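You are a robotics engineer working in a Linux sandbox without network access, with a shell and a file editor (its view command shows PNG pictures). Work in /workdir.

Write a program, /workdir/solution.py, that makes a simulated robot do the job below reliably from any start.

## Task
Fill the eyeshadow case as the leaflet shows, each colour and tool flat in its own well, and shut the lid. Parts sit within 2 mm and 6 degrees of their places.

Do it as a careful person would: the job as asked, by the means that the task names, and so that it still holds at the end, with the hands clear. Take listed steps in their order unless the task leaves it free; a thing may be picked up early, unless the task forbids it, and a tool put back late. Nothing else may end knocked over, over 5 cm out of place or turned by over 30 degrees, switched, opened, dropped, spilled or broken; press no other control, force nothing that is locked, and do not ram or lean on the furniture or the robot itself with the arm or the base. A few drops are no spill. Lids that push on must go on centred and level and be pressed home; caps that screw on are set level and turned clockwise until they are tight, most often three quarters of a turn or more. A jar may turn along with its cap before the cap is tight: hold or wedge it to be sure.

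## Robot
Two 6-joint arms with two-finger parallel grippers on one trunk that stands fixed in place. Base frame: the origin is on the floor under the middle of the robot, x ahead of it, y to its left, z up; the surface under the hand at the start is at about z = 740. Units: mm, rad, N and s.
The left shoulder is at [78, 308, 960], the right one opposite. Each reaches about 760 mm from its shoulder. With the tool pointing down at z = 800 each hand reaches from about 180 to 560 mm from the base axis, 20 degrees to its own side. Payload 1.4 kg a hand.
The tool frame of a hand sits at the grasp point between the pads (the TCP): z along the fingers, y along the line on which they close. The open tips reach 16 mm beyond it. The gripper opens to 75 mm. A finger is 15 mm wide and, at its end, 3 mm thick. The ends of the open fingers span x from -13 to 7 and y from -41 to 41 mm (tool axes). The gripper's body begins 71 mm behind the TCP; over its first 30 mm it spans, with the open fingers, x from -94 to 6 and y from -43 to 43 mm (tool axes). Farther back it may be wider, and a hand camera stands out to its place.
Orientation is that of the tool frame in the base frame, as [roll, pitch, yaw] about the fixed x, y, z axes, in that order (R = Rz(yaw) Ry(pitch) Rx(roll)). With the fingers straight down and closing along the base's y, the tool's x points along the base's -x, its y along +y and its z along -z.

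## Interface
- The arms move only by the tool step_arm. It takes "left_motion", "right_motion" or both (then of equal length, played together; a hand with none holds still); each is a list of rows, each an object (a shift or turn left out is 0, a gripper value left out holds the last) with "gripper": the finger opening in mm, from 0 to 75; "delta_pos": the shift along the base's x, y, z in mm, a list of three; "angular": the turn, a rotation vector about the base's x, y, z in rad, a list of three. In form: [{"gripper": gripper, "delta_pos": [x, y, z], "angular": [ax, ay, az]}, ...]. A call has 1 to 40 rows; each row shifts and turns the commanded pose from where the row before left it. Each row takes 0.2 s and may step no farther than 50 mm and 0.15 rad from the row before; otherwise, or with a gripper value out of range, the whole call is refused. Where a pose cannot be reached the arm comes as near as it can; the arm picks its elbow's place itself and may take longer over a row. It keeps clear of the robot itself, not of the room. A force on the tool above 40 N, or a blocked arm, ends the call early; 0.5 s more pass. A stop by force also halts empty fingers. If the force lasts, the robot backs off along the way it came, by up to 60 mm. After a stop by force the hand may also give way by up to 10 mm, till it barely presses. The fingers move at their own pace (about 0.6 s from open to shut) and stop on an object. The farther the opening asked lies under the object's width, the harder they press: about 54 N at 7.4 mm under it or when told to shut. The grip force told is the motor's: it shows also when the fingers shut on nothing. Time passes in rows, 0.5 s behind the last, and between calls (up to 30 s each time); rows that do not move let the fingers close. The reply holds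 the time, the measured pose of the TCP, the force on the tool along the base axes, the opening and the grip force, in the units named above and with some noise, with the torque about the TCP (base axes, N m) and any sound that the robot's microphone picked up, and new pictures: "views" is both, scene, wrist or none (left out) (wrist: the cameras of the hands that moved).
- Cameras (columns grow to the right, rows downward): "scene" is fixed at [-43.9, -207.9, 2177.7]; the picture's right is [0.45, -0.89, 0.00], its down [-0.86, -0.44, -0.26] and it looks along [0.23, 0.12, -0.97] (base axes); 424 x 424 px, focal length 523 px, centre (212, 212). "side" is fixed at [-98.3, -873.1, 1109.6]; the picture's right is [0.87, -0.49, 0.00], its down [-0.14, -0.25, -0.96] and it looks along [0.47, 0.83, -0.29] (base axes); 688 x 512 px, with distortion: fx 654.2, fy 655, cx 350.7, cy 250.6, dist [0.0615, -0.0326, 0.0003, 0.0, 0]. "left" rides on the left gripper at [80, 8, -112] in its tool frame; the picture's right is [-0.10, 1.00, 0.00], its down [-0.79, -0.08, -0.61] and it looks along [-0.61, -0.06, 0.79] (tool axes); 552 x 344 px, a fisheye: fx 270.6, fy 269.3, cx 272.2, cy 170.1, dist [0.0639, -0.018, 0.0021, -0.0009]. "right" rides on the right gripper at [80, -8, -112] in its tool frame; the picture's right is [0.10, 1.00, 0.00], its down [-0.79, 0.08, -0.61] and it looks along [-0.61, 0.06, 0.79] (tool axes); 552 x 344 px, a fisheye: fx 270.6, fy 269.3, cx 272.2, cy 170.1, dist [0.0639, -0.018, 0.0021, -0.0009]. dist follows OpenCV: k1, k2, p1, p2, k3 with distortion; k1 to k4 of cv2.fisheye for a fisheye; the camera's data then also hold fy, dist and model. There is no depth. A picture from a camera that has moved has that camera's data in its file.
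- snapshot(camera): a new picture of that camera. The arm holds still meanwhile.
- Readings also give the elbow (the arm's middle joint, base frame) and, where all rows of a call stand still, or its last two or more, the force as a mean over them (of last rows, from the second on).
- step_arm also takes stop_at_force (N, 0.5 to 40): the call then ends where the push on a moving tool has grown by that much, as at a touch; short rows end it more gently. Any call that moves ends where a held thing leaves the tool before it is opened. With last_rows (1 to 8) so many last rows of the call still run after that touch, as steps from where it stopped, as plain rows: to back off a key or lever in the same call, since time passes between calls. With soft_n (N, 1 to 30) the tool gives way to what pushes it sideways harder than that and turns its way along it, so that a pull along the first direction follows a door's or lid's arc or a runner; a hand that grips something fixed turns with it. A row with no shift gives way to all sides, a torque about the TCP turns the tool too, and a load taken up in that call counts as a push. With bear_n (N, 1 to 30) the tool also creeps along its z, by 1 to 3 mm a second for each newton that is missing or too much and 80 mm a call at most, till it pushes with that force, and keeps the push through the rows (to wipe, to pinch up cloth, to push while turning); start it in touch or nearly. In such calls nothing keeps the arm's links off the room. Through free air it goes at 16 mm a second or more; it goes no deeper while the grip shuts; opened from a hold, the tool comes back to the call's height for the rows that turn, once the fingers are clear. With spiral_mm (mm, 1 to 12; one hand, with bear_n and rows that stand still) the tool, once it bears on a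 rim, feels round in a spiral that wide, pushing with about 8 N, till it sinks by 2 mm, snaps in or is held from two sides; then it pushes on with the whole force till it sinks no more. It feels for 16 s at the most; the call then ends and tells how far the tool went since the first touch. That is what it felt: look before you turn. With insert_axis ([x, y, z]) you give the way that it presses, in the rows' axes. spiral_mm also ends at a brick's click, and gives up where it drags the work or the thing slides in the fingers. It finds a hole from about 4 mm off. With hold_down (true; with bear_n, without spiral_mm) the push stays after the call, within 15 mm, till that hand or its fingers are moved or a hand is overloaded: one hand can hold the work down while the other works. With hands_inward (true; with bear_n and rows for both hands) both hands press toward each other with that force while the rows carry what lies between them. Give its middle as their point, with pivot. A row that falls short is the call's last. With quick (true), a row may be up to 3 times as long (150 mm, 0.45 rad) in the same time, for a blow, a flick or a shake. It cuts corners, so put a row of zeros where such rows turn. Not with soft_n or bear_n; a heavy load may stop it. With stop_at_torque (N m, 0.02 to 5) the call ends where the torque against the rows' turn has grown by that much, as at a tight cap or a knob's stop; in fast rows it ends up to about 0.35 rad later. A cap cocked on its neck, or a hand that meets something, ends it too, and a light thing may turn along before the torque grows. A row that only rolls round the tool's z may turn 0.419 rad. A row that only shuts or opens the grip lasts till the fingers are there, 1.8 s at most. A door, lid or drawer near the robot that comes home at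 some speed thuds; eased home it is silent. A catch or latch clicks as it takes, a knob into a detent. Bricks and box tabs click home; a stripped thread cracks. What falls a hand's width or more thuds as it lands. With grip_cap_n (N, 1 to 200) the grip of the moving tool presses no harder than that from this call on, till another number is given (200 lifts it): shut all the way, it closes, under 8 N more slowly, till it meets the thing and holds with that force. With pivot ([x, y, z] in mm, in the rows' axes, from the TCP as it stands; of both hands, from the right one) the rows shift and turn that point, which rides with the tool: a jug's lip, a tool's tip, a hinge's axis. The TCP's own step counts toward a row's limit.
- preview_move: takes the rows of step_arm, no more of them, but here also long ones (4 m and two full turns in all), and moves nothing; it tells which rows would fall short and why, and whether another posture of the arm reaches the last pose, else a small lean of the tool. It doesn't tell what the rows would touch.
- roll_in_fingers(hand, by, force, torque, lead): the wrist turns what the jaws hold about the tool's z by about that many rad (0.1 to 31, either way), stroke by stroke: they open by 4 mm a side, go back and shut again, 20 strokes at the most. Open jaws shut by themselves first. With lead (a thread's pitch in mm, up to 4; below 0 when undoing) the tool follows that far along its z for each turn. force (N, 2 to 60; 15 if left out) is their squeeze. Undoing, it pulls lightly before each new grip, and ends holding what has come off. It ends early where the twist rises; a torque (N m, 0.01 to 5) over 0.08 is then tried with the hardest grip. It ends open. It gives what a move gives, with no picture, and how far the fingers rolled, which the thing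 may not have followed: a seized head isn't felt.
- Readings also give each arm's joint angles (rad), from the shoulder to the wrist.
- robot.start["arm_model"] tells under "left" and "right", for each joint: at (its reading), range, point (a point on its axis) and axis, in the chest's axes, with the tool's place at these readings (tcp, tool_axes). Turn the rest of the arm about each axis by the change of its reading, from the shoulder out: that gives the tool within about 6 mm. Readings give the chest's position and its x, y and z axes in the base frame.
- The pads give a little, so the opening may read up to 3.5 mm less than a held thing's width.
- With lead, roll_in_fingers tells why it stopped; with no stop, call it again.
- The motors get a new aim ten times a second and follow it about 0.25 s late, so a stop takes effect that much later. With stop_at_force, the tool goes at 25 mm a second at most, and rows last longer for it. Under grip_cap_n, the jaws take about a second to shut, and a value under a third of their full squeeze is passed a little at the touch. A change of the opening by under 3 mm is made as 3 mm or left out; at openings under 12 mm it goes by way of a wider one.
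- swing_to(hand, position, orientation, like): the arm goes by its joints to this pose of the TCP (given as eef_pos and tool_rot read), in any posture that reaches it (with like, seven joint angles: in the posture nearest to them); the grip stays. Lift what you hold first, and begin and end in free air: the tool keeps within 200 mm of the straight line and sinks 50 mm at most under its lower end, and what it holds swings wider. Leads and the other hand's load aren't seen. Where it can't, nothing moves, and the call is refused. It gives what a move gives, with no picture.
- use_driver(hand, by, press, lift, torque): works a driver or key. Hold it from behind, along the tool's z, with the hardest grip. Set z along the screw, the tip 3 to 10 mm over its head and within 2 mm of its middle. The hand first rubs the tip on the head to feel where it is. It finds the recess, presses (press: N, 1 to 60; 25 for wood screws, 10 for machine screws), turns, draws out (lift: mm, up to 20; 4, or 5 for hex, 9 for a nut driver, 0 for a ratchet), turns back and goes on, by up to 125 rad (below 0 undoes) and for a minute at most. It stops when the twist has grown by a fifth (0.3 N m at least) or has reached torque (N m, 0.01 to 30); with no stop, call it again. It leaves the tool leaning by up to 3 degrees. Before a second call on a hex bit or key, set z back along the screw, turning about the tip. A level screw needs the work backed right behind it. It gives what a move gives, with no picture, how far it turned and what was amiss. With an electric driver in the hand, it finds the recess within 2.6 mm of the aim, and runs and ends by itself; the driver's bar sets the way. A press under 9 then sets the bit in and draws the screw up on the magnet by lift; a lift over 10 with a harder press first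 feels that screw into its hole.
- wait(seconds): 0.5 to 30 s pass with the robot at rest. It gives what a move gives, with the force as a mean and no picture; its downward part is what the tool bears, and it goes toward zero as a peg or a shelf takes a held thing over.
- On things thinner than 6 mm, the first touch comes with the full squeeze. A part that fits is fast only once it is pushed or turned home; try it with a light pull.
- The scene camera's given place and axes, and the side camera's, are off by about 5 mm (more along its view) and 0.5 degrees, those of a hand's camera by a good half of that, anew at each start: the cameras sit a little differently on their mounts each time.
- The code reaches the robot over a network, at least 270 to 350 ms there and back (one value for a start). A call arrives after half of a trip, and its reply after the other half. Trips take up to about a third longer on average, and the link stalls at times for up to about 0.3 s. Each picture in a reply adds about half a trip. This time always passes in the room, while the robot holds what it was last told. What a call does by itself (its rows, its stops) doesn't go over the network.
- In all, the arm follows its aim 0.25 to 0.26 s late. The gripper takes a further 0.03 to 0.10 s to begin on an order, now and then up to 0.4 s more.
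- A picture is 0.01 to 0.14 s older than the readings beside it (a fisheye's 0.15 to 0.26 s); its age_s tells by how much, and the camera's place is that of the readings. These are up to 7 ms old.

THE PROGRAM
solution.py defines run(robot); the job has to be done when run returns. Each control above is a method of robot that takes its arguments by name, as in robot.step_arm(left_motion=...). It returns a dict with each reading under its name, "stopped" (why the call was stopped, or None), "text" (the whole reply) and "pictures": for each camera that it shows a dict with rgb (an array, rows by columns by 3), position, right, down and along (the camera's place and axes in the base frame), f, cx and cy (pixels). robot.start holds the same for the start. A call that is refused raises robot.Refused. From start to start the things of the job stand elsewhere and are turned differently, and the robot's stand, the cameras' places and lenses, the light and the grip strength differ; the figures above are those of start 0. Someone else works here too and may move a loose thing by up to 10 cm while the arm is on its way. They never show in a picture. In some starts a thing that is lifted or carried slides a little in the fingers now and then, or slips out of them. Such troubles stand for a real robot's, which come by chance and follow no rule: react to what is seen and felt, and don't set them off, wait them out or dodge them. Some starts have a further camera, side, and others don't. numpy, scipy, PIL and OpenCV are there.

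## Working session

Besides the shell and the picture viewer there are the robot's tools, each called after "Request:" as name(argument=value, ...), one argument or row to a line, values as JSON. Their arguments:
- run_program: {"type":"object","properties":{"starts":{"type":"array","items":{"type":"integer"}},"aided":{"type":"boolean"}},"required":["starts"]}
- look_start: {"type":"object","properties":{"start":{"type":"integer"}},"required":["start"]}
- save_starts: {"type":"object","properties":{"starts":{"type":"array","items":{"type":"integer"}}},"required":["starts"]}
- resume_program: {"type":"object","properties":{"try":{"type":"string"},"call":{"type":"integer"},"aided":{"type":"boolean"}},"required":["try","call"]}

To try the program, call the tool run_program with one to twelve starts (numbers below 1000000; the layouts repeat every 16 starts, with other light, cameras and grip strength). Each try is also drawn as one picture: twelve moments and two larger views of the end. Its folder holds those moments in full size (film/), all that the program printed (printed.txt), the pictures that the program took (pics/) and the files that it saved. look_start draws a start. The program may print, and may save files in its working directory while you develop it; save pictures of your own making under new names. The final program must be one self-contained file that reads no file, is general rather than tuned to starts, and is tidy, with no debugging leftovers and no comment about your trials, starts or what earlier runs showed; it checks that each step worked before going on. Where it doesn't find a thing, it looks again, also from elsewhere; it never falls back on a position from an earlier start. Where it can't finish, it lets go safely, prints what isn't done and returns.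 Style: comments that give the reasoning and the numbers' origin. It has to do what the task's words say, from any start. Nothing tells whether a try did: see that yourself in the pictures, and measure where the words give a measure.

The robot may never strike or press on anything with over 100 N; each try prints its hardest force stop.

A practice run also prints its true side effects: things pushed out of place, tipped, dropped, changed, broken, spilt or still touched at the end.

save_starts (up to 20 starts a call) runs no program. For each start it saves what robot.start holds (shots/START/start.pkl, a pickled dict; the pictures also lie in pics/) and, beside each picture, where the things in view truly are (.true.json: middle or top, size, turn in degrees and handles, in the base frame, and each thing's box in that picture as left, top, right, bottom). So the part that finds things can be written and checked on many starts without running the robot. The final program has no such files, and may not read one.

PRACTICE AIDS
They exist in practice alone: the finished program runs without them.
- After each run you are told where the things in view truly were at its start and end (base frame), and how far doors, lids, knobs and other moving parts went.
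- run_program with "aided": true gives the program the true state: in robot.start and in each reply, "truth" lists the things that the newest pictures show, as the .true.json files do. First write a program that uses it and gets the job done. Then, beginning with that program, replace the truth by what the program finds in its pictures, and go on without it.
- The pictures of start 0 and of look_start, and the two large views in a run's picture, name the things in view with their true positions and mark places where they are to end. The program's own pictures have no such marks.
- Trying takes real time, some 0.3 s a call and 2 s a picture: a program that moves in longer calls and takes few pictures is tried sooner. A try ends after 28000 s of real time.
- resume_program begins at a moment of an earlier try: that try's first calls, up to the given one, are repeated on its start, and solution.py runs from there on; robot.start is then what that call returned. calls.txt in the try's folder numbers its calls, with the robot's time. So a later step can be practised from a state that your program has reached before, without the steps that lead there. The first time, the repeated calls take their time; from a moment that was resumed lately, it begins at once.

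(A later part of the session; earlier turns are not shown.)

```bash
cd /workdir && cat dev/p4_pans.py
```

```text
# ---------------------------------------------------------------- finding pans

# Brightness, and two colour differences that count double: the metal round the powder has every brightness.
OPPONENT = np.array([[1, 1, 1], [3, -3, 0], [1.7, 1.7, -3.4]], np.float32).T / 3


def board_colour(view):
    """The grey board's colour in this picture, against which all others are taken; None if it is not in sight."""
    x, y = np.meshgrid(np.arange(-100, 215, 12.0), np.arange(-330, 335, 12.0))
    X = np.stack([x.ravel(), y.ravel(), np.full(x.size, BOARD_Z)], 1)
    X = X[(np.abs(case.local(X)[:, 1]) > CASE[1] + 12) | (case.local(X)[:, 0] < -CASE[0] - 8)]
    uv = view.pixel(X)
    seen = view.shows(uv, 8) & (unit(X - view.p)[:, 2] < -0.4)
    return np.median(view.sample(view.rgb, uv[seen]), axis=0) if seen.sum() > 20 else None


def patches(view):
    """Outlines of evenly coloured, convex patches that could be a pan's face."""
    smooth = cv2.GaussianBlur(np.sqrt(view.rgb + 8), (0, 0), 1.0) @ OPPONENT
    slope = np.sqrt((cv2.Sobel(smooth, -1, 1, 0) ** 2 + cv2.Sobel(smooth, -1, 0, 1) ** 2).sum(2))
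    found = []
    for level in np.percentile(slope, 35) * np.array([9, 5.5, 3.6, 2.6, 2.0]):
        even = cv2.morphologyEx(((slope < level) & (view.hidden == 0)).astype(np.uint8), cv2.MORPH_OPEN, np.ones((3, 3)))
        _, labels, stats, middles = cv2.connectedComponentsWithStats(even, connectivity=4)
        spots = view.on_level(middles, BOARD_Z)
        mm = np.linalg.norm(spots - view.p, axis=1) / view.f[0]
        area = stats[:, 4] * mm ** 2
        for k in np.nonzero((stats[:, 4] > 25) & (area > 60) & (area < 2000) & (mm < 2))[0]:
            x, y, w, h, count = stats[k]
            hull = cv2.convexHull(np.argwhere(labels[y:y + h, x:x + w] == k)[:, ::-1].astype(np.int32))[:, 0] + [x, y]
            if count > 0.85 * cv2.contourArea(hull) and all(np.linalg.norm(middles[k] - m) > 2.5 for m, _ in found):
                found.append((middles[k], hull.astype(float)))
    return [hull for _, hull in found]


def widened(uv, pixels):
    ring = pixels * np.array([heading(a)[:2] for a in np.arange(12) * np.pi / 6])
    return cv2.convexHull((uv[:, None] + ring).reshape(-1, 2).astype(np.float32))[:, 0]


def poses_of(view, uv, shape):
    """The poses in which a face of this shape has the outline's middle and second moments."""
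    rays = view.ray(uv)
    axis = unit(rays.mean(0))
    right = unit(np.cross(view.R[:, 1], axis))
    frame = np.c_[right, np.cross(axis, right), axis]
    flat = 1000 * rays @ frame[:, :2] / (rays @ axis)[:, None]
    m = cv2.moments(flat.astype(np.float32))
    middle = np.array([m["m10"], m["m01"]]) / m["m00"]
    sizes, axes = np.linalg.eigh(np.array([[m["mu20"], m["mu11"]], [m["mu11"], m["mu02"]]]) / m["m00"])
    root = axes * np.sqrt(np.maximum(sizes, 1e-3)) @ axes.T
    # Stretched to equal moments a rectangle is a square, whose sides show its turn.
    angle = rad(cv2.minAreaRect(((flat - middle) @ np.linalg.inv(root)).astype(np.float32))[2])
    for spin in (0.0,) if shape.round else (angle, angle + np.pi / 2):
        A = root @ turn([0, 0, spin])[:2, :2] / shape.moments
        _, s, vt = np.linalg.svd(A)
        for sign in (-1, 1):
            long, short = (frame @ np.vstack([A / s[0], sign * np.sqrt(1 - (s[1] / s[0]) ** 2) * vt[1]])).T
            yield view.p + frame @ np.r_[middle, 1000] / s[0], np.c_[long, -short, np.cross(short, long)]


class Sight:
    """Where a face's outline runs in one picture: going outward, the first clear step away from its colour.

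    Blur moves that step inward by some 0.2 mm, more or less so with colour and lens: `grow` is this likely error.
    """
    grow = -0.2
    sway = 1.2  # pixels by which the whole picture may be off against a later one

    def __init__(self, view, shape, p, R, reach):
        self.view, self.edge = view, shape.edge
        inner = view.pixel(p + np.concatenate([shape.edge[::2, 0] * 0.3, shape.edge[:, 0] * 0.62]) @ R.T)
        inner = view.sample(view.rgb, inner[view.shows(inner, 1)])
        uv, n = across(view, placed(self.edge, p, R))
        seen = view.shows(uv - n * reach, 2) & view.shows(uv + n * 2, 2)
        self.index, self.uv, self.n = np.zeros(0, int), uv[:0], n[:0]
        self.shown, self.colour, self.rim = seen.mean(), np.ones(3), 0.0
        if len(inner) < 12 or seen.sum() < 8:
            return
        self.colour = np.median(inner, axis=0)
        s, rgb = profiles(view, view.rgb, uv[seen], n[seen], reach)
        change = ndi.gaussian_filter1d((rgb - self.colour) @ OPPONENT, 2.0, axis=1)
        offset, good = self.steps(s, change)
        self.index, self.uv, self.n = np.nonzero(seen)[0][good], (uv[seen] + n[seen] * offset[:, None])[good], n[seen][good]
        if good.any():
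            self.rim = np.median(np.where(np.abs(s - offset[:, None]) < 1.2, change[..., 0], -np.inf).max(1)[good])

    def steps(self, s, change):
        slope = 4 * np.gradient(np.linalg.norm(change, axis=2), axis=1)
        least = np.maximum(0.4 * slope.max(1, keepdims=True), 2.5)
        top = (slope >= least) & (slope >= np.roll(slope, -1, 1)) & (slope >= np.roll(slope, 1, 1))
        first = top[:, 2:].argmax(1) + 2
        offset, height = peaks(s, np.where(np.arange(len(s)) <= first[:, None] + 1, slope, 0))
        return offset, height >= least[:, 0]

    def misfit(self, p, R, grow, shift=0.0):
        edge = self.edge[self.index]
        return ((self.view.pixel(p + (edge[:, 0] + grow * edge[:, 2]) @ R.T) + shift - self.uv) * self.n).sum(1)


class RimSight(Sight):
    """Against the dark case, the outer edge of the bright rim is the plainer one: the steepest fall in brightness."""
    grow = 0.6

    def steps(self, s, change):
        offset, fall = peaks(s, -4 * np.gradient(change[..., 0], axis=1))
        return offset, fall > 4


class ToolSight(Sight):
    """Where a handle's outline runs in one picture: the steepest fall of its tinge."""
    grow = 0.0

    def __init__(self, view, shape, p, R, reach):
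        self.view, self.edge = view, shape.outline((view.p - p) @ R)
        uv, n = across(view, placed(self.edge, p, R))
        seen = view.shows(uv - n * 2, 2) & view.shows(uv + n * 2, 2)
        s, tinge = profiles(view, shape.tinge(view), uv, n, reach)
        offset, fall = peaks(s, -4 * ndi.gaussian_filter1d(tinge, 2.5, axis=1, order=1))
        good = seen & (fall > 0.05)
        self.index, self.uv, self.n, self.shown = np.nonzero(good)[0], (uv + n * offset[:, None])[good], n[good], seen.mean()


class Fit:
    """The pose of a face that best explains some sights, held near (p, R) within `spread` (mm and 0.01 rad).

    Each outline may be too large or small by `give` mm.
    """

    def __init__(self, shape, sights, p, R, spread, floor=None, give=0.3, steady=False):
        count = len(sights)

        def pose(x):
            return p + x[:3], R @ turn(0.01 * x[3:6])

        def misfit(x):
            at, axes = pose(x)
            shifts = np.r_[x[6 + count:], 0, 0].reshape(-1, 2)
            out = [s.misfit(at, axes, s.grow + grow, shift) for s, grow, shift in zip(sights, x[6:], shifts)]
            if floor is not None:
                out.append(np.full(25, 0.2 * (shape.hull(at, axes)[:, 2].min() - floor)))
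            return np.concatenate(out)

        spread = np.r_[spread, np.full(count, give), np.repeat([0.4 if steady else s.sway for s in sights[:-1]], 2)]
        if shape.tool:
            spread[3] = 0.01  # a turn about its own axis does not show
        x = solve(misfit, np.zeros(len(spread)), spread, 0.7, 0.5, rounds=3)
        self.shape, self.sights, (self.p, self.R), self.grow = shape, sights, pose(x), sights[-1].grow + x[5 + count]
        r = misfit(x)
        found = sum(len(s.index) for s in sights)
        shown = sum(s.shown * len(s.edge) for s in sights)
        self.support = (np.abs(r[:found]) < (1.2 if shape.tool else 0.7)).sum() / max(shown, 1)
        self.cost = 0.5 * np.log1p((r / 0.5) ** 2).sum() + 0.8 * (shown - found) + ((x / spread) ** 2).sum()
        self.tilt = np.arccos(np.clip(self.R[2, 2], -1, 1))


FREE = np.array([30, 30, 30, 50, 50, 50])
FLAT = np.array([30, 30, 1.0, 1.0, 1.0, 50])


def levelled(R):
    return turn([0, 0, np.arctan2(R[1, 0], R[0, 0])])


def rest(shape, sights, p, R):
    """The likeliest way in which a pan near this pose rests: flat on a surface, or leaning with its foot on one."""
    eye, fits = sights[-1].view.p, []
    for floor in (TABLE_Z, BOARD_Z, 0.0, WELL_Z, WELL_Z + HEIGHT) + (REST_Z,) * shape.tool:
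        for axes, spread in ((levelled(R), FLAT), (R, FREE)):
            flat = spread is FLAT
            rise = -shape.hull(np.zeros(3), axes)[:, 2].min()
            scale = (floor + rise - eye[2]) / (p[2] - eye[2])
            at = eye + (p - eye) * scale
            hull = shape.hull(at, axes)
            foot = at if flat else hull[hull[:, 2].argmin()]
            surface = 0.0 if floor > BOARD_Z else floor
            borne = outside(at, *RESTS) < 0 if floor == REST_Z else ground(foot, -4) <= surface <= ground(foot, 4)
            if borne and floor in (0.0, WELL_Z) and (flat or floor == WELL_Z):
                borne = case.sinks(hull if flat else foot) == (floor == WELL_Z)
            if abs(scale - 1) > 0.17 or not borne or (flat and R[2, 2] < 0.9):
                continue
            fit = Fit(shape, sights, at, axes, spread, None if flat else floor)
            hull = shape.hull(fit.p, fit.R)
            # Nothing reaches into the board, and a pan can only lean where there is an edge to lean on.
            fit.cost += max(0, (np.minimum(ground(hull, -2), BOARD_Z) - hull[:, 2]).max() - 1.5) ** 2
            # It seldom lies on top of others, or on the board among the rests.
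            fit.cost += 6 * (floor > 0) + 4 * (shape.tool and floor == BOARD_Z and outside(at, *RESTS) < 0)
            if not flat:
                propped = floor > BOARD_Z or (ground(hull, 3).max() > floor and fit.tilt > 0.2)
                fit.cost += 3 if propped or fit.tilt > 1.35 else 9
            fit.floor, fit.flat = floor, flat
            fits.append(fit)
    return min(fits, key=lambda f: f.cost, default=None)


def unlike(colour, other, dim=0.0):
    """How much two colours differ. Shade changes the hue little, the brightness much, the more so by `dim`."""
    colour, other = np.maximum(colour, 0.01), np.maximum(other, 0.01)
    shade = np.log(colour.sum() / other.sum())
    hue = np.log((colour / np.exp(shade) + 0.2) / (other + 0.2))
    return np.hypot(np.linalg.norm(hue) / 0.05, (shade + 0.2 * dim) / (0.16 + 0.08 * dim))


def misfits(shape, colour, dim=0.0):
    """How badly each name fits a colour."""
    names = {**{n: c for n, c in COLOUR.items() if SHAPE[n] is shape}, **OTHERS}
    return {name: unlike(colour, known, dim) for name, known in names.items()}


def surroundings(fit):
    """The colour just beyond a face, on the sides where the pan's own wall does not show."""
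    view, edge = fit.sights[-1].view, placed(fit.shape.edge, fit.p, fit.R)
    uv = view.pixel(edge[:, 0] + 3.5 * edge[:, 2])
    uv = uv[view.shows(uv, 2) & ((unit(view.p - edge[:, 0]) * edge[:, 2]).sum(1) < 0.12)]
    return np.median(view.sample(view.rgb, uv), axis=0) / view.board if len(uv) > 4 else np.ones(3)


def named(fit):
    """Give a fit its name, and a doubt that is 1 to 3 for a good sight from near."""
    sight = fit.sights[-1]
    fit.doubt = 8 * (1 - fit.support) + np.linalg.norm(fit.p - sight.view.p) / 200
    if fit.shape.tool:
        fit.name = next(name for name in TOOLS if TOOLS[name] is fit.shape)
        return fit
    colour, beyond, on_case = sight.colour / sight.view.board, surroundings(fit), case.distance(fit.p) < 0
    contrast = unlike(colour, beyond)
    # Where the board round it lies in the hand's shadow, so does the pan.
    if ground(fit.p, -20) == ground(fit.p, 25) == BOARD_Z:
        colour = colour / np.clip(beyond.mean() / 0.95, 0.7, 1)
    fit.misfits = misfits(fit.shape, colour, max(fit.tilt, 1.0 * on_case))
    fit.name, misfit = min(fit.misfits.items(), key=lambda item: item[1])
    # Only its bright rim tells the black pan from a well, whose floor looks like the case however that shines.
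    if fit.name in ("black", "well") or on_case and contrast < 2:
        rimmed = sight.rim > 0.08 * sight.view.board.mean() and fit.grow < sight.grow + 0.9
        fit.name = "black" if rimmed and fit.name in ("black", "well") else "well"
    # A patch in the colour of what is round it is more often wood grain or a label than a pan.
    fit.doubt += misfit + 2.5 * max(0, 1 - contrast)
    return fit


def may_be(fit, name):
    """Whether a face could have this colour. In shadow or aslant, white, grey and bare metal look much alike."""
    if named(fit).name in (name, "well") or name == "black":
        return fit.name == name
    if fit.tilt > 0.4 and {fit.name, name} < {*NEUTRAL, "metal"}:
        return True
    return fit.misfits[name] < min(fit.misfits.values()) + 1.8


def follow(view, shape, p, R, reaches=(3.5, 2.5), spread=FREE, give=0.4, floor=None, dark=False, support=0.7):
    """The thing near a guessed pose, by whichever kind of outline is the cleaner; None if it is not there."""
    fits = []
    dark = dark or case.distance(view.on_level(view.pixel(p), 0.0)) < 10
    for kind in (ToolSight,) if shape.tool else (Sight, RimSight) if dark else (Sight,):
        at, axes = p, R
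        for reach in reaches:
            fit = Fit(shape, [kind(view, shape, at, axes, reach)], p, R, spread, floor, give)
            at, axes = fit.p, fit.R
            if fit.support < 0.4:
                break
        fits += [fit] * int(fit.support > support)
    return min(fits, key=lambda fit: fit.cost, default=None)


def distinct(fits):
    """Of some poses of one thing, best first, those that truly differ."""
    fits = sorted(fits, key=lambda f: f.cost / len(f.shape.edge))
    return [f for k, f in enumerate(fits) if f.shape is fits[0].shape and all(f.R[:, 2] @ g.R[:, 2] < 0.99 for g in fits[:k])]


def find_pans(view, near=None, radius=0.0):
    """All faces in a picture, or those round a place, each as the list of its possible poses, best first."""
    found = []
    for uv in patches(view):
        spot = view.on_level(uv.mean(0), BOARD_Z)
        away = np.linalg.norm(spot - view.p)
        if near is not None and np.linalg.norm((spot - near)[:2]) > radius + 20 or view.p[2] < 0.3 * away:
            continue
        fits = []
        colour = np.median(view.sample(view.rgb, (uv + uv.mean(0)) / 2), axis=0) / view.board
        for shape in (ROUND, DEEP):
            if min(min(misfits(shape, colour, dim).values()) for dim in (0, 1.2)) > 6:
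                continue
            # A patch ends two to four pixels inside its edge, the farther the stronger the contrast.
            for p, R in (pose for pixels in (2.2, 3.7) for pose in poses_of(view, widened(uv, pixels), shape)):
                if any(f.shape is shape and f.support > 0.9 and f.R[:, 2] @ R[:, 2] > 0.96 for f in fits):
                    continue
                if abs(np.linalg.norm(p - view.p) / away - 1) < 0.3 and R[2, 2] > -0.3 and unit(view.p - p) @ R[:, 2] > 0.22:
                    fit = follow(view, shape, p, R, give=0.01)
                    fit = fit and fit.sights[0].shown > 0.6 and rest(shape, fit.sights, fit.p, fit.R)
                    if fit and fit.support > 0.7 and fit.R[2, 2] > -0.25 and unit(view.p - fit.p) @ fit.R[:, 2] > 0.22:
                        fits.append(named(fit))
        fits = distinct(f for f in fits if f.name != "well" and f.doubt < 8)
        found += [fits] * bool(fits)
    found.sort(key=lambda fits: fits[0].cost)
    return [f for k, f in enumerate(found) if all(np.linalg.norm(f[0].p - g[0].p) > 9 for g in found[:k])]


def find_tools(view):
    """The tools in a picture: streaks of a handle's tinge and size, with something that stands out beyond one end."""
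    found = []
    for shape in TOOLS.values():
        tinge = cv2.morphologyEx(shape.tinge(view), cv2.MORPH_CLOSE, np.ones((5, 5)))
        fits = []
        for level in (0.42, 0.58, 0.74):
            _, labels, stats, _ = cv2.connectedComponentsWithStats(((tinge > level) & (view.hidden == 0)).astype(np.uint8))
            for k in np.nonzero((stats[:, 4] > 150) & (stats[:, 4] < 6000))[0]:
                X = view.on_level(np.argwhere(labels == k)[:, ::-1], 0.0)
                along = np.linalg.svd(X - X.mean(0), full_matrices=False)[2][0]
                low, high = np.percentile(X @ along, [1, 99])
                scale = np.ptp(shape.stations) / (high - low + 1)
                if not 0.8 < scale < 1.25 or not 1.2 < (X @ np.cross(UP, along)).std() < 4.5:
                    continue
                middle = X.mean(0) + along * ((low + high) / 2 - X.mean(0) @ along)
                middle = view.p + (middle - view.p) * min(scale, 1.15)
                ways = []
                for way in (along, -along):
                    p = middle - way * shape.stations[[0, -1]].mean()
                    beyond = p + np.arange(26, 35, 2.0)[:, None, None] * way + np.array([[0], [-7], [7]]) * np.cross(UP, way)
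                    shade = np.log(np.maximum(view.sample(view.rgb, view.pixel(beyond)), 0) / view.board + 0.2)
                    ways.append((np.linalg.norm((shade[:, 1:] - shade[:, :1]) @ OPPONENT, axis=2).min(1).mean(), p, way))
                (butt, _, _), (tip, p, way) = sorted(ways, key=lambda w: w[0])
                fit = follow(view, shape, p + UP * HEIGHT / 2, np.c_[way, np.cross(UP, way), UP], (5, 3, 2.5), FREE * [1, 1, 1, 1, 0.1, 1], 0.2)
                fit = fit and fit.sights[0].shown > 0.93 and rest(shape, fit.sights, fit.p, fit.R)
                if fit and fit.support > 0.7 and tip > 0.1:
                    fits.append(named(fit))
                    fit.doubt += 4 * butt / tip
        found += [[min(fits, key=lambda f: f.doubt)]] if fits else []
    return found
```

```bash
cd /workdir && cat dev/p6_move.py; cat dev/t_plan.py; grep -h -o -E "\((metal|black|[a-z]+) -(6|7|8|9|10)[0-9] -?[0-9]+ (1[0-9]|[5-9]) [0-9]+ [0-9.]+\)" runs/019_start94/log.txt runs/019_start82/log.txt
```

```text
# ---------------------------------------------------------------- moving

class Stuck(Exception):
    """A step cannot be done from where things are."""


class Mover:
    """The two arms, moved one at a time while the other waits at its side of the table."""

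    def __init__(self, robot):
        self.robot = robot
        self.arms = [Arm(name, robot.start) for name in HANDS]
        self.room, self.busy, self.reply, self.clicked = None, None, robot.start, False

    def note_reply(self, reply):
        self.reply = reply
        self.clicked |= "click" in reply["text"]
        for arm in self.arms:
            arm.read(reply)

    def send(self, arm, aims=(), still=0, opening=None, learn=0.25, **options):
        """Run the arm through these aims, then `still` rows with a new opening if given. False if it ended early."""
        before = arm.q
        pairs = arm.rows(aims, arm.opening) if len(aims) else []
        arm.opening = arm.opening if opening is None else float(np.clip(opening, 0, 75))
        pairs += [({"gripper": arm.opening}, pairs[-1][1] if pairs else arm.command)] * still
        arm.steps += len(pairs)
        for k in range(0, len(pairs), 40):
            self.note_reply(self.robot.step_arm(**{arm.name + "_motion": [row for row, _ in pairs[k:k + 40]]}, **options))
            # After a stop, or a row that fell short, the robot counts the next shift from about where the tool is.
            if self.reply["stopped"] or "out of reach" in self.reply["text"]:
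                LOG('STOPPED', self.reply["stopped"], arm.name, arm.pose()[0], arm.pose()[1][:, 2], np.degrees(arm.q).round()) #DEV
                arm.command, arm.adrift = arm.chain.forward(arm.motors), True
                return False
            arm.command = pairs[k:k + 40][-1][1]
        # A joint that has just moved trails its aim by its friction.
        lag = arm.aim - arm.motors
        for k, way in enumerate((-1, 1)):
            fresh = (way * (arm.q - before) > 0.004) & (not arm.adrift) & (way * lag > 0.1 * arm.FRICTION) & (way * lag < 2.2 * arm.FRICTION)
            arm.lag[k] += learn * fresh * (lag - arm.lag[k])
        return True

    def anchor(self, arm):
        """In free air: give the command as a whole pose, so that the robot and the program agree on it again."""
        p, R = arm.command
        try:
            self.note_reply(self.robot.swing_to(hand=arm.name, position=p.tolist(), like=self.reply[arm.name + "_joint angles"],
                                                orientation=Rotation.from_matrix(R).as_euler("xyz").tolist()))
            arm.adrift, arm.steps = bool(self.reply["stopped"]), 0
        except self.robot.Refused as why:
            LOG('anchor refused', why) #DEV
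            pass

    def look(self, arm):
        """The view of a hand's camera. A picture is older than its readings, so the arm has to have stood still."""
        for _ in range(4):
            before = arm.pose()[0]
            self.send(arm, still=1, learn=0, views="wrist")
            if arm.name in self.reply["pictures"] and np.linalg.norm(arm.pose()[0] - before) < 1.0:
                break
            LOG('not still', arm.pose()[0] - before) #DEV
        pictures = self.reply["pictures"] or self.robot.snapshot(camera=arm.name)["pictures"]
        return arm.view(pictures[arm.name])

    def grip(self, arm, opening):
        """Move the fingers alone. Their jolt shakes the joints toward the aim, so the aim is first set where they are."""
        self.send(arm, [arm.motors] * 2, still=2, opening=opening, learn=0)

    def glide(self, arm, p, R, speed=12):
        """One short move, with allowance for friction."""
        goal = arm.nearest(p, R)
        return self.send(arm, arm.paced([goal + arm.lead(goal - arm.q, 0.8)], speed), still=1)

    def settle(self, arm, p, R, beyond=0.0):
        """Come down on a pose from 7 mm over it, and go on for `beyond` mm.

        A joint that starts from rest jumps by a millimetre or two, but one that has run for a while trails its
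        aim steadily. So each joint backs off and comes in from a known side, those not needed for sinking first.
        Gives by how much the tool misses the pose, or None if the robot did not go through with the move.
        """
        goal = arm.nearest(p, R)
        down = arm.nearest(p - UP, R) - goal
        sinking = np.abs(down) > 0.0008
        way = np.where(sinking, np.sign(down), [1, 1, -1, 1, 1, 1])
        start = goal - way * np.maximum(7 * np.abs(down), 0.006 + 2 * arm.PLAY)
        ahead, behind = arm.lead(way), arm.lead(-way)
        first = start + np.where((arm.q - start) * way < -0.002, ahead, behind)
        count = max(2, int(np.linalg.norm(arm.pose()[0] - p) / 6))
        aims = [*np.linspace(arm.aim, first, count + 1)[1:], first]
        aims += [start + (goal - start) * np.where(sinking, k / 4, min(k / 2.5, 1)) + ahead for k in (0.3, 1, 2, 3, 4)]
        aims += [goal + ahead + down * sinking * depth for depth in np.linspace(0, beyond, int(np.ceil(beyond / 1.8)) + 1)[1:]]
        if not self.send(arm, aims, still=1, learn=0):
            arm.refused.append(goal)
            return None
        lag = arm.aim - arm.motors
        clean = (way * lag > 0) & (way * lag < 2.5 * arm.FRICTION) & (beyond == 0)
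        for k, sense in enumerate((-1, 1)):
            arm.lag[k] += 0.5 * (clean & (way == sense)) * (lag - arm.lag[k])
        LOG('  settle', (arm.pose()[0] - p) @ turn([0, 0, arm.bearing(p)]), (goal - arm.q) * 1e3, (lag * 1e3).round(), sinking * way) #DEV
        return arm.pose()[0] - p

    def drag(self, arm, point, shift, press, pull):
        """Slide a point that touches the case by a few mm, and end with these forces (N) downward and onward.

        The wrist's two soft joints make the shift, and the shoulder bears down. The other joints only take their
        share of the load, and so stay where their friction holds them.
        """
        levers, move = arm.levers(point), np.zeros(6)
        move[3:5] = np.linalg.solve(levers[3:5, :2].T, shift[:2])
        move[1] = -(move @ levers)[2] / levers[1, 2]
        lead = arm.lead(np.r_[0, -levers[1, 2], 0, move[3:5] / 4, 0])
        pressing = arm.motors + lead * [1, 1, 1, 0, 0, 1] + levers @ (-press * UP) / arm.STIFFNESS
        goal = arm.motors + move + lead + levers @ (pull * unit(shift) - press * UP) / arm.STIFFNESS
        return self.send(arm, np.linspace(pressing, goal, 8), still=2, learn=0)

    def track(self, arm, poses, speed):
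        """Follow a path closely, with allowance for friction all along it."""
        way = np.array([arm.nearest(*pose) for pose in poses])
        return self.send(arm, arm.paced(list(way + arm.lead(np.gradient(way, axis=0))), speed), still=1, learn=0)

    def route(self, arm, p, R):
        """Joint poses that lead to a pose, as low as is clear: what slips out on the way should not fall far."""
        (here, axes), goal, width = arm.pose(), arm.nearest(p, R), max(arm.width, arm.opening)
        points = np.concatenate([finger_points(width), body_points(width)])
        best = (-np.inf, None)
        for height in (-99, 33, 39, 48, 62, 90, 130, 170):
            # It may have to keep in front of the lid, and away from the robot.
            for near, far in ((-np.inf, np.inf), (-np.inf, 20), (-40, 20)):
                ends = [(at + UP * max(0, height - at[2]), a) for at, a in ((here, axes), (p, R))]
                between = [(np.r_[np.clip(at[0], near, far), at[1:]], a) for at, a in ends if not near < at[0] < far]
                corners = [arm.q] + [arm.nearest(*pose) for pose in ends[:1] + between + ends[1:]] + [goal]
                way = [q for a, b in zip(corners[1:-2], corners[2:-1]) for q in np.linspace(a, b, 14)]
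                X = np.array([at + points @ a.T for at, a in map(arm.pose, way)])
                gap = np.minimum(self.room.gap(X), X[..., 2] - ground(X, 5)).min(1)
                gap = np.minimum(gap, [arm.leeway(q) + 9 for q in way])
                # The arm strays some 10 mm from a fast path; a held pan hangs 5 mm below the tips.
                spare = gap.min() - min(16, max(gap[0], 6) - 1, max(gap[-1], 6) - 1) if height < 0 else gap.min() - 16
                if spare >= 0 and (height > 0 or gap.min() > 14 or np.linalg.norm(p - here) < 25):
                    return corners[1:]
                if gap.min() > best[0] + 2 and height > 0:
                    best = (gap.min(), corners[1:])
        LOG('tight route', best[0]) #DEV
        return best[1]

    def travel(self, arm, p, R, opening=None):
        if self.busy not in (None, arm):
            self.park(self.busy)
        self.busy = arm
        if opening is not None:
            arm.opening = float(opening)
        corners = self.route(arm, p, R)
        last = next((c for c in corners[-2::-1] if np.abs(c - corners[-1]).max() > 0.01), arm.q)
        # Coming down, the soft arm is late anyway; the allowance for friction is kept small.
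        corners[-1] = corners[-1] + arm.lead(corners[-1] - last, 0.6)
        arrived = self.send(arm, arm.paced(corners, 42), still=1)
        if arrived and (arm.adrift or arm.steps > 150 and arm.opening > arm.width - 2):
            self.anchor(arm)
        elif not arrived and not self.reply["stopped"]:
            arm.refused.append(corners[-1])
        return arrived

    def park(self, arm):
        q = arm.chain.inverse(arm.chain.base * [1, 1, 0] + [170, 190 * arm.side, 930], tool_axes(0.84 * arm.side))[0]
        self.send(arm, arm.paced(self.route(arm, *arm.pose(q)) if self.room else [q], 45))
        self.busy = None

    def look_at(self, arm, target, distance=175, facing=(), avoid=(), opening=None):
        """A picture of a place. The camera should see the sides `facing`, and `avoid` looking as from these places."""
        place, _ = arm.mount()
        width = arm.opening if opening is None else opening
        options = []
        for yaw in arm.bearing(target) + rad([0, -30, 30, -60, 60, -90, 90, -110, 110]):
            for pitch in rad([0, 15, 30, 42, -18, -36]):
                R = tool_axes(yaw, pitch)
                # The picture is free of the fingers up to 29 degrees from the tool's axis, and wide to the sides.
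                for aside in (0, -0.5, 0.5):
                    sight = R @ unit([-0.33, aside, 1])
                    for far in (1, 1.25, 1.6, 2.1):
                        p = target - sight * distance * far - R @ place
                        cost = 3 * (far - 1) + abs(aside) + 0.2 * abs(wrap(yaw - arm.bearing(target)))
                        cost += sum(12 * max(0, 0.75 + sight @ n) for n in facing)
                        cost += sum(14 * max(0, 0.5 - np.linalg.norm(sight - unit(target - eye))) for eye in avoid)
                        options += [(cost, p, R)] * int(22 < p[2] < 260)
        best = (np.inf,)
        for cost, p, R in sorted(options, key=lambda option: option[0]):
            if cost > best[0]:
                break
            cost += 0.5 * arm.effort(p, R)
            if cost < best[0] and self.room.stand(np.linspace(p + R @ place, target, 20)).min() > 15:
                best = min(best, (cost + 2 * self.room.crowding(p - 10 * UP, R, width), p, R), key=lambda option: option[0])
        if best[0] == np.inf:
            raise Stuck("there is no clear place to look from")
        self.travel(arm, *best[1:], opening)
        return self.look(arm)
from lib import *
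import json
sys.path.insert(0,'..')
from tr import truth
class FakeRobot: pass
for s in map(int,sys.argv[1:]):
    S=pickle.load(open(f'../shots/{s}/start.pkl','rb')); r=FakeRobot(); r.start=S; j=Job(r)
    p,yaw,leaf,sc=find_station(S['pictures']['scene'])
    for a in j.arms: a.origin,a.yaw=p,yaw
    j.room=Room(leaf,[a.base() for a in j.arms]); T=truth(s); F={}
    for n,t in T.items():
        n=n.replace(' eyeshadow pan','').replace('deep ','').replace(' pan',''); c=turn([0,0,-yaw])@(np.array(t['centre'])-p); c[2]+=.5
        if t['tilt']>3: continue
        f=Fit.__new__(Fit); f.shape=SHAPE[n]; f.R=turn([0,0,rad(t['yaw'])-yaw]); f.floor=BOARD_Z if c[2]>-10 else TABLE_Z; f.p=np.r_[c[:2],f.floor+9]; f.flat=True; f.name=n; f.tilt=0; F[n]=f
    for n,x in (('pencil',86.3),('applicator',131.8),('brush',177)):
        f=Fit.__new__(Fit); f.shape=SHAPE[n]; f.R=turn([0,0,-np.pi/2]); f.p=np.array([x,-236.5,6.7]); f.flat=True; f.floor=REST_Z; f.name=n; f.tilt=0; F[n]=f
    j.room.loose=list(F.values()); out=[]; t=time.time()
    for n in ORDER:
        if n in F:
            f=F[n]
            for _ in range(4):
                c,g,d=j.plan(f,6)
                if g:
                    e=entries(j.room,g,n)[0] if d else None
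                    out.append(f"{n[:3]}:{g.arm.name[0]}{g.kind[1]}{'' if d else '*'}"+(f"({g.cost:.0f}/{c:.0f})" if c>4 else '')+(f"d{e.dip:.1f}" if e and e.dip<2.6 else ''))
                if g and g.cost<=3: break
                w=min([(c,a,p0,e,R) for a in j.arms for c,p0,e,R in shoves(j.room,a,f)],key=lambda w:w[0],default=None)
                if not w or w[0]==np.inf: out.append(f'{n}:NONE{f.p.round()}'); break
                way=unit(w[3]-w[2]); L=np.linalg.norm(w[3]-w[2])-7
                out.append(f'[{n} {f.p[:2].round()} shove{(way*L)[:2].round()} c{w[0]:.1f} pitch{np.degrees(np.arccos(-w[4][2,2])):.0f} spare{w[1].joints(w[2],w[4])[1]:.0f}]'); f.p=f.p+way*L
            j.room.loose=[x for x in j.room.loose if x is not f]
        j.room.filled.append(n)
    print(s,p[:2].round(),f'{time.time()-t:.0f}s',' '.join(out))
(black -82 84 19 83 4.2)
(metal -102 23 17 102 4.5)
(champagne -102 102 12 94 4.8)
(blue -98 187 8 75 1.9)
(pearl -77 320 9 23 3.4)
(champagne -87 57 16 16 3.0)
(blue -98 186 6 99 1.4)
(blue -99 187 8 73 1.8)
(blue -98 187 8 74 1.8)
(white -106 178 6 100 4.0)
(metal -85 16 16 42 4.0)
```

```bash
cd /workdir/dev && time python3 t_plan.py 2 14; cat p1_core.py | sed -n 1,237p
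```

```text
2 [440. -20.] 44s app:r12 bru:r12 pen:r12 pea:r27 cha:r14 ros:r0 gre:l27 [yellow [314. 265.] shove[-69.   5.] c-7.6 pitch51 spare4] yel:l43*(2/10) red:l7 pin:l7 pur:l27(5/8) purple:NONE[197. 181.   1.] tea:l7 blu:l-10 bro:l7 bla:l14
14 [ 386. -110.] 24s app:r12 bru:r12 pen:r12 pea:r7 ros:r7 bro:r7 whi:l-10 gre:l27(4/6) grey:NONE[257. 277. -11.] yel:l14 ora:r-10 pin:r27 pur:r27 blu:r7 bro:l14
"""Fill the eyeshadow case as its leaflet shows and shut the lid."""
import copy

import cv2
import numpy as np
from scipy import ndimage as ndi
from scipy.spatial.transform import Rotation

cv2.setNumThreads(1)
UP = np.array([0.0, 0.0, 1.0])
HANDS = ("left", "right")
rad = np.radians


# ---------------------------------------------------------------- small geometry

def unit(v):
    v = np.asarray(v, float)
    return v / np.maximum(np.linalg.norm(v, axis=-1, keepdims=True), 1e-12)


def turn(w):
    """Rotation matrix of a rotation vector."""
    return cv2.Rodrigues(np.asarray(w, float))[0]


def turn_of(R):
    """Rotation vector of a rotation matrix."""
    return Rotation.from_matrix(R).as_rotvec()


def wrap(a, period=2 * np.pi):
    return (a + period / 2) % period - period / 2


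def heading(a):
    return np.array([np.cos(a), np.sin(a), 0.0])


def tool_axes(yaw, pitch=0.0):
    """Fingers down, camera toward -heading(yaw); pitch swings the tips ahead along the heading."""
    return turn([0, 0, yaw]) @ turn([0, -pitch, 0]) @ np.diag([-1.0, 1.0, -1.0])


def solve(residual, x, spread, noise, soft, rounds=2):
    """Least squares with a zero-mean prior of the given spread; misfits beyond `soft` count less (Cauchy)."""
    x, prior = np.array(x, float), 1 / np.square(spread)
    for _ in range(rounds):
        r = residual(x)
        J = np.stack([(residual(x + 1e-3 * e) - r) / 1e-3 for e in np.eye(len(x))], 1)
        step = np.zeros(len(x))
        for scale in (4 * soft, 2 * soft, soft, soft, soft):
            w = 1 / (1 + ((r + J @ step) / scale) ** 2) / np.square(noise)
            step = -np.linalg.solve(J.T @ (J * w[:, None]) + np.diag(prior), J.T @ (w * r) + prior * x)
        x += step
    return x


# ---------------------------------------------------------------- pictures

class View:
    """A picture with its lens model and the place (p) and axes (R) of its camera."""

    def __init__(self, picture):
        self.rgb = np.asarray(picture["rgb"], np.float32)
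        self.grey = self.rgb.mean(2)
        self.p = np.array(picture["position"], float)
        u, _, vt = np.linalg.svd(np.array([picture[k] for k in ("right", "down", "along")], float).T)
        self.R = u @ vt
        self.f = np.array([picture["f"], picture.get("fy", picture["f"])], float)
        self.c = np.array([picture["cx"], picture["cy"]], float)
        self.fisheye = picture.get("model") == "fisheye"
        self.k = np.array(picture.get("dist", np.zeros(5)), float)
        self.hidden = np.zeros(self.grey.shape, np.uint8)

    def stretch(self, s):
        """Radial distortion factor for a squared angle (fisheye) or a squared tangent."""
        k = self.k
        if self.fisheye:
            return 1 + s * (k[0] + s * (k[1] + s * (k[2] + s * k[3])))
        return 1 + np.minimum(s, 1) * (k[0] + np.minimum(s, 1) * k[1])

    def pixel(self, X, p=None, R=None):
        d = (np.asarray(X, float) - (self.p if p is None else p)) @ (self.R if R is None else R)
        r = np.hypot(d[..., 0], d[..., 1]) + 1e-9
        t = np.arctan2(r, d[..., 2])
        t = np.minimum(t, 1.7) if self.fisheye else np.tan(np.minimum(t, 1.4))
        return d[..., :2] * (t * self.stretch(t * t) / r)[..., None] * self.f + self.c

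    def ray(self, uv):
        a = (np.asarray(uv, float) - self.c) / self.f
        bent = t = np.linalg.norm(a, axis=-1) + 1e-9
        for _ in range(8):
            t = bent / self.stretch(t * t)
        t = t if self.fisheye else np.arctan(t)
        return np.concatenate([a * (np.sin(t) / bent)[..., None], np.cos(t)[..., None]], -1) @ self.R.T

    def on_level(self, uv, z):
        d = self.ray(uv)
        return self.p + d * ((z - self.p[2]) / np.minimum(d[..., 2], -1e-3))[..., None]

    def sample(self, image, uv):
        uv = np.asarray(uv, np.float32)
        flat = uv.reshape(-1, 2)
        rows = -(-len(flat) // 1024)
        grid = np.resize(flat, (max(rows, 1) * 1024, 2)).reshape(-1, 1024, 2)
        out = cv2.remap(image, grid, None, cv2.INTER_CUBIC, borderMode=cv2.BORDER_REPLICATE)
        return out.reshape(-1, *image.shape[2:])[:len(flat)].reshape(uv.shape[:-1] + image.shape[2:])

    def shows(self, uv, margin=4):
        h, w = self.grey.shape
        u, v = np.round(uv[..., 0]).astype(int), np.round(uv[..., 1]).astype(int)
        inside = (u >= margin) & (u < w - margin) & (v >= margin) & (v < h - margin)
        return inside & (self.hidden[np.clip(v, 0, h - 1), np.clip(u, 0, w - 1)] == 0)


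# ---------------------------------------------------------------- kinematics

class Chain:
    """One arm: a swivel, three parallel pitch joints, a sideways wrist joint and a roll."""
    USED = [0, 1, 3, 4, 5, 6]  # the third of the seven reported joints does not exist on this arm

    def __init__(self, model, chest, axes):
        self.at = np.array(model["at"], float)[self.USED]
        self.range = np.array(model["range"], float)[self.USED]
        self.point = np.array(model["point"], float)[self.USED] @ axes + chest
        self.axis = unit(np.array(model["axis"], float)[self.USED] @ axes)
        self.tcp = np.array(model["tcp"], float) @ axes + chest
        u, _, vt = np.linalg.svd((np.array(model["tool_axes"], float) @ axes).T)
        self.R = u @ vt
        self.base = self.point[0]
        # The last two axes meet in a point that rides with the tool.
        s = np.linalg.lstsq(np.c_[self.axis[4], -self.axis[5]], self.point[5] - self.point[4], rcond=None)[0]
        wrist = self.point[4] + s[0] * self.axis[4]
        self.wrist = (wrist - self.tcp) @ self.R
        self.hand = np.linalg.norm(wrist - self.point[3])
        self.upper, self.fore = np.linalg.norm(np.diff(self.point[1:4], axis=0), axis=1)
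        self.shoulder = np.array([np.linalg.norm((self.point[1] - self.base)[:2]), self.point[1, 2]])
        side = np.cross(UP, unit((wrist - self.base) * [1, 1, 0]))
        self.sense = np.sign([self.axis[0] @ UP, *(self.axis[1:4] @ side),
                              self.axis[4] @ np.cross(side, self.R[:, 2]), self.axis[5] @ self.R[:, 2]])
        self.zero = self.angles(self.tcp, self.R)[0]

    def forward(self, q):
        R, t = np.eye(3), np.zeros(3)
        for point, axis, angle in zip(self.point, self.axis, q - self.at):
            Q = turn(axis * angle)
            R, t = R @ Q, t + R @ (point - Q @ point)
        return R @ self.tcp + t, R @ self.R

    def angles(self, p, R):
        """Link angles for a pose, and by how many mm the stretched arm would outreach it."""
        wrist = p + R @ self.wrist - self.base * [1, 1, 0]
        swivel = np.arctan2(wrist[1], wrist[0])
        x, _, z = (turn([0, 0, -swivel]) @ R).T
        hand = np.arctan2(-z[0], -z[2])
        along = np.array([-np.sin(hand), 0, -np.cos(hand)])
        across = np.array([along[2], 0, -along[0]])
        sideways = np.arctan2(-z[1], z @ along)
        roll = np.arctan2(x @ np.cross(z, across), x @ across)
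        r, h = np.array([np.hypot(*wrist[:2]), wrist[2]]) - self.hand * along[::2] - self.shoulder
        d = np.hypot(r, h)
        a, b = self.upper, self.fore
        elbow = np.arccos(np.clip((d * d - a * a - b * b) / (2 * a * b), -1, 1))
        upper = np.arctan2(r, h) - np.arctan2(b * np.sin(elbow), a + b * np.cos(elbow))
        return np.array([swivel, upper, elbow, hand - upper - elbow, sideways, roll]), a + b - d

    def inverse(self, p, R):
        angles, spare = self.angles(p, R)
        return self.at + (angles - self.zero) * self.sense, spare


# ---------------------------------------------------------------- edges

def trace(start, end, outward, count):
    """Points along a straight edge, as rows of place, direction and the way to its bright side."""
    start, end = np.array(start, float), np.array(end, float)
    share = (np.arange(count)[:, None] + 0.5) / count
    return np.stack(np.broadcast_arrays(start + share * (end - start), unit(end - start), outward), 1)


def placed(edge, p, R):
    edge = edge @ R.T
    edge[:, 0] += p
    return edge


def across(view, edge):
    """Pixels of edge points and the picture's directions across the edge, toward its bright side."""
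    uv = view.pixel(edge[:, 0])
    n = unit(view.pixel(edge[:, 0] + 0.1 * edge[:, 1]) - uv)[:, ::-1] * [1, -1]
    return uv, n * np.sign(((view.pixel(edge[:, 0] + 0.1 * edge[:, 2]) - uv) * n).sum(1, keepdims=True))


def profiles(view, image, uv, n, reach):
    """The image along each direction in quarter pixels, averaged over three pixels' width."""
    s = np.arange(-reach - 1, reach + 1.01, 0.25)
    t = n[:, ::-1] * [1, -1]
    at = uv[:, None] + n[:, None] * s[:, None]
    return s, sum(view.sample(image, at + k * t[:, None]) for k in (-1, 0, 1)) / 3


def peaks(s, score):
    """Where each row of scores is highest, between samples, and that height (0 if it is at an end)."""
    k = score[:, 4:-4].argmax(1) + 4
    a, b, c = (score[np.arange(len(k)), k + i] for i in (-1, 0, 1))
    return s[k] + 0.125 * (a - c) / np.minimum(a - 2 * b + c, -1e-6), b * (k > 4) * (k < len(s) - 5)


def find_steps(view, edge, reach):
    """The dark-to-bright steps within `reach` pixels of an edge: model points, pixels found, normals."""
    uv, n = across(view, edge)
    seen = view.shows(uv - n * min(reach, 4)) & view.shows(uv + n * min(reach, 4))
    edge, uv, n = edge[seen], uv[seen], n[seen]
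    s, grey = profiles(view, view.grey, uv, n, reach)
    offset, slope = peaks(s, 4 * ndi.gaussian_filter1d(grey, 2.0, axis=1, order=1))
    good = slope > 0.06 * grey.mean(1)
    return edge[good, 0], (uv + n * offset[:, None])[good], n[good]


def match(view, outlines, xs, ys, yaws, gap):
    """The shift and turn of some (image, edge) pairs that best puts dark inside the edges and light outside."""
    shifts = np.array([(x, y, 0) for x in xs for y in ys], np.float32)
    best = (-np.inf,)
    for yaw in yaws:
        score = 0
        for image, edge in outlines:
            uv = [view.pixel((edge[:, 0] + d * edge[:, 2]) @ turn([0, 0, yaw]).T + shifts[:, None]) for d in (-gap, gap)]
            inner, outer = (view.sample(image, at) for at in uv)
            contrast = np.clip((outer - inner) / (np.abs(outer) + 5), -0.4, 0.4) / 0.4
            score = score + (contrast * view.shows(uv[0]) * view.shows(uv[1])).mean(1) / len(outlines)
        best = max(best, (score.max(), yaw, int(score.argmax())))
    return shifts[best[2]].astype(float), best[1], best[0]


def around(middle, span, step):
    return middle + step * np.arange(-(span // step), span // step + 1)
real	1m12.904s
user	1m9.411s
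sys	0m0.288s
```

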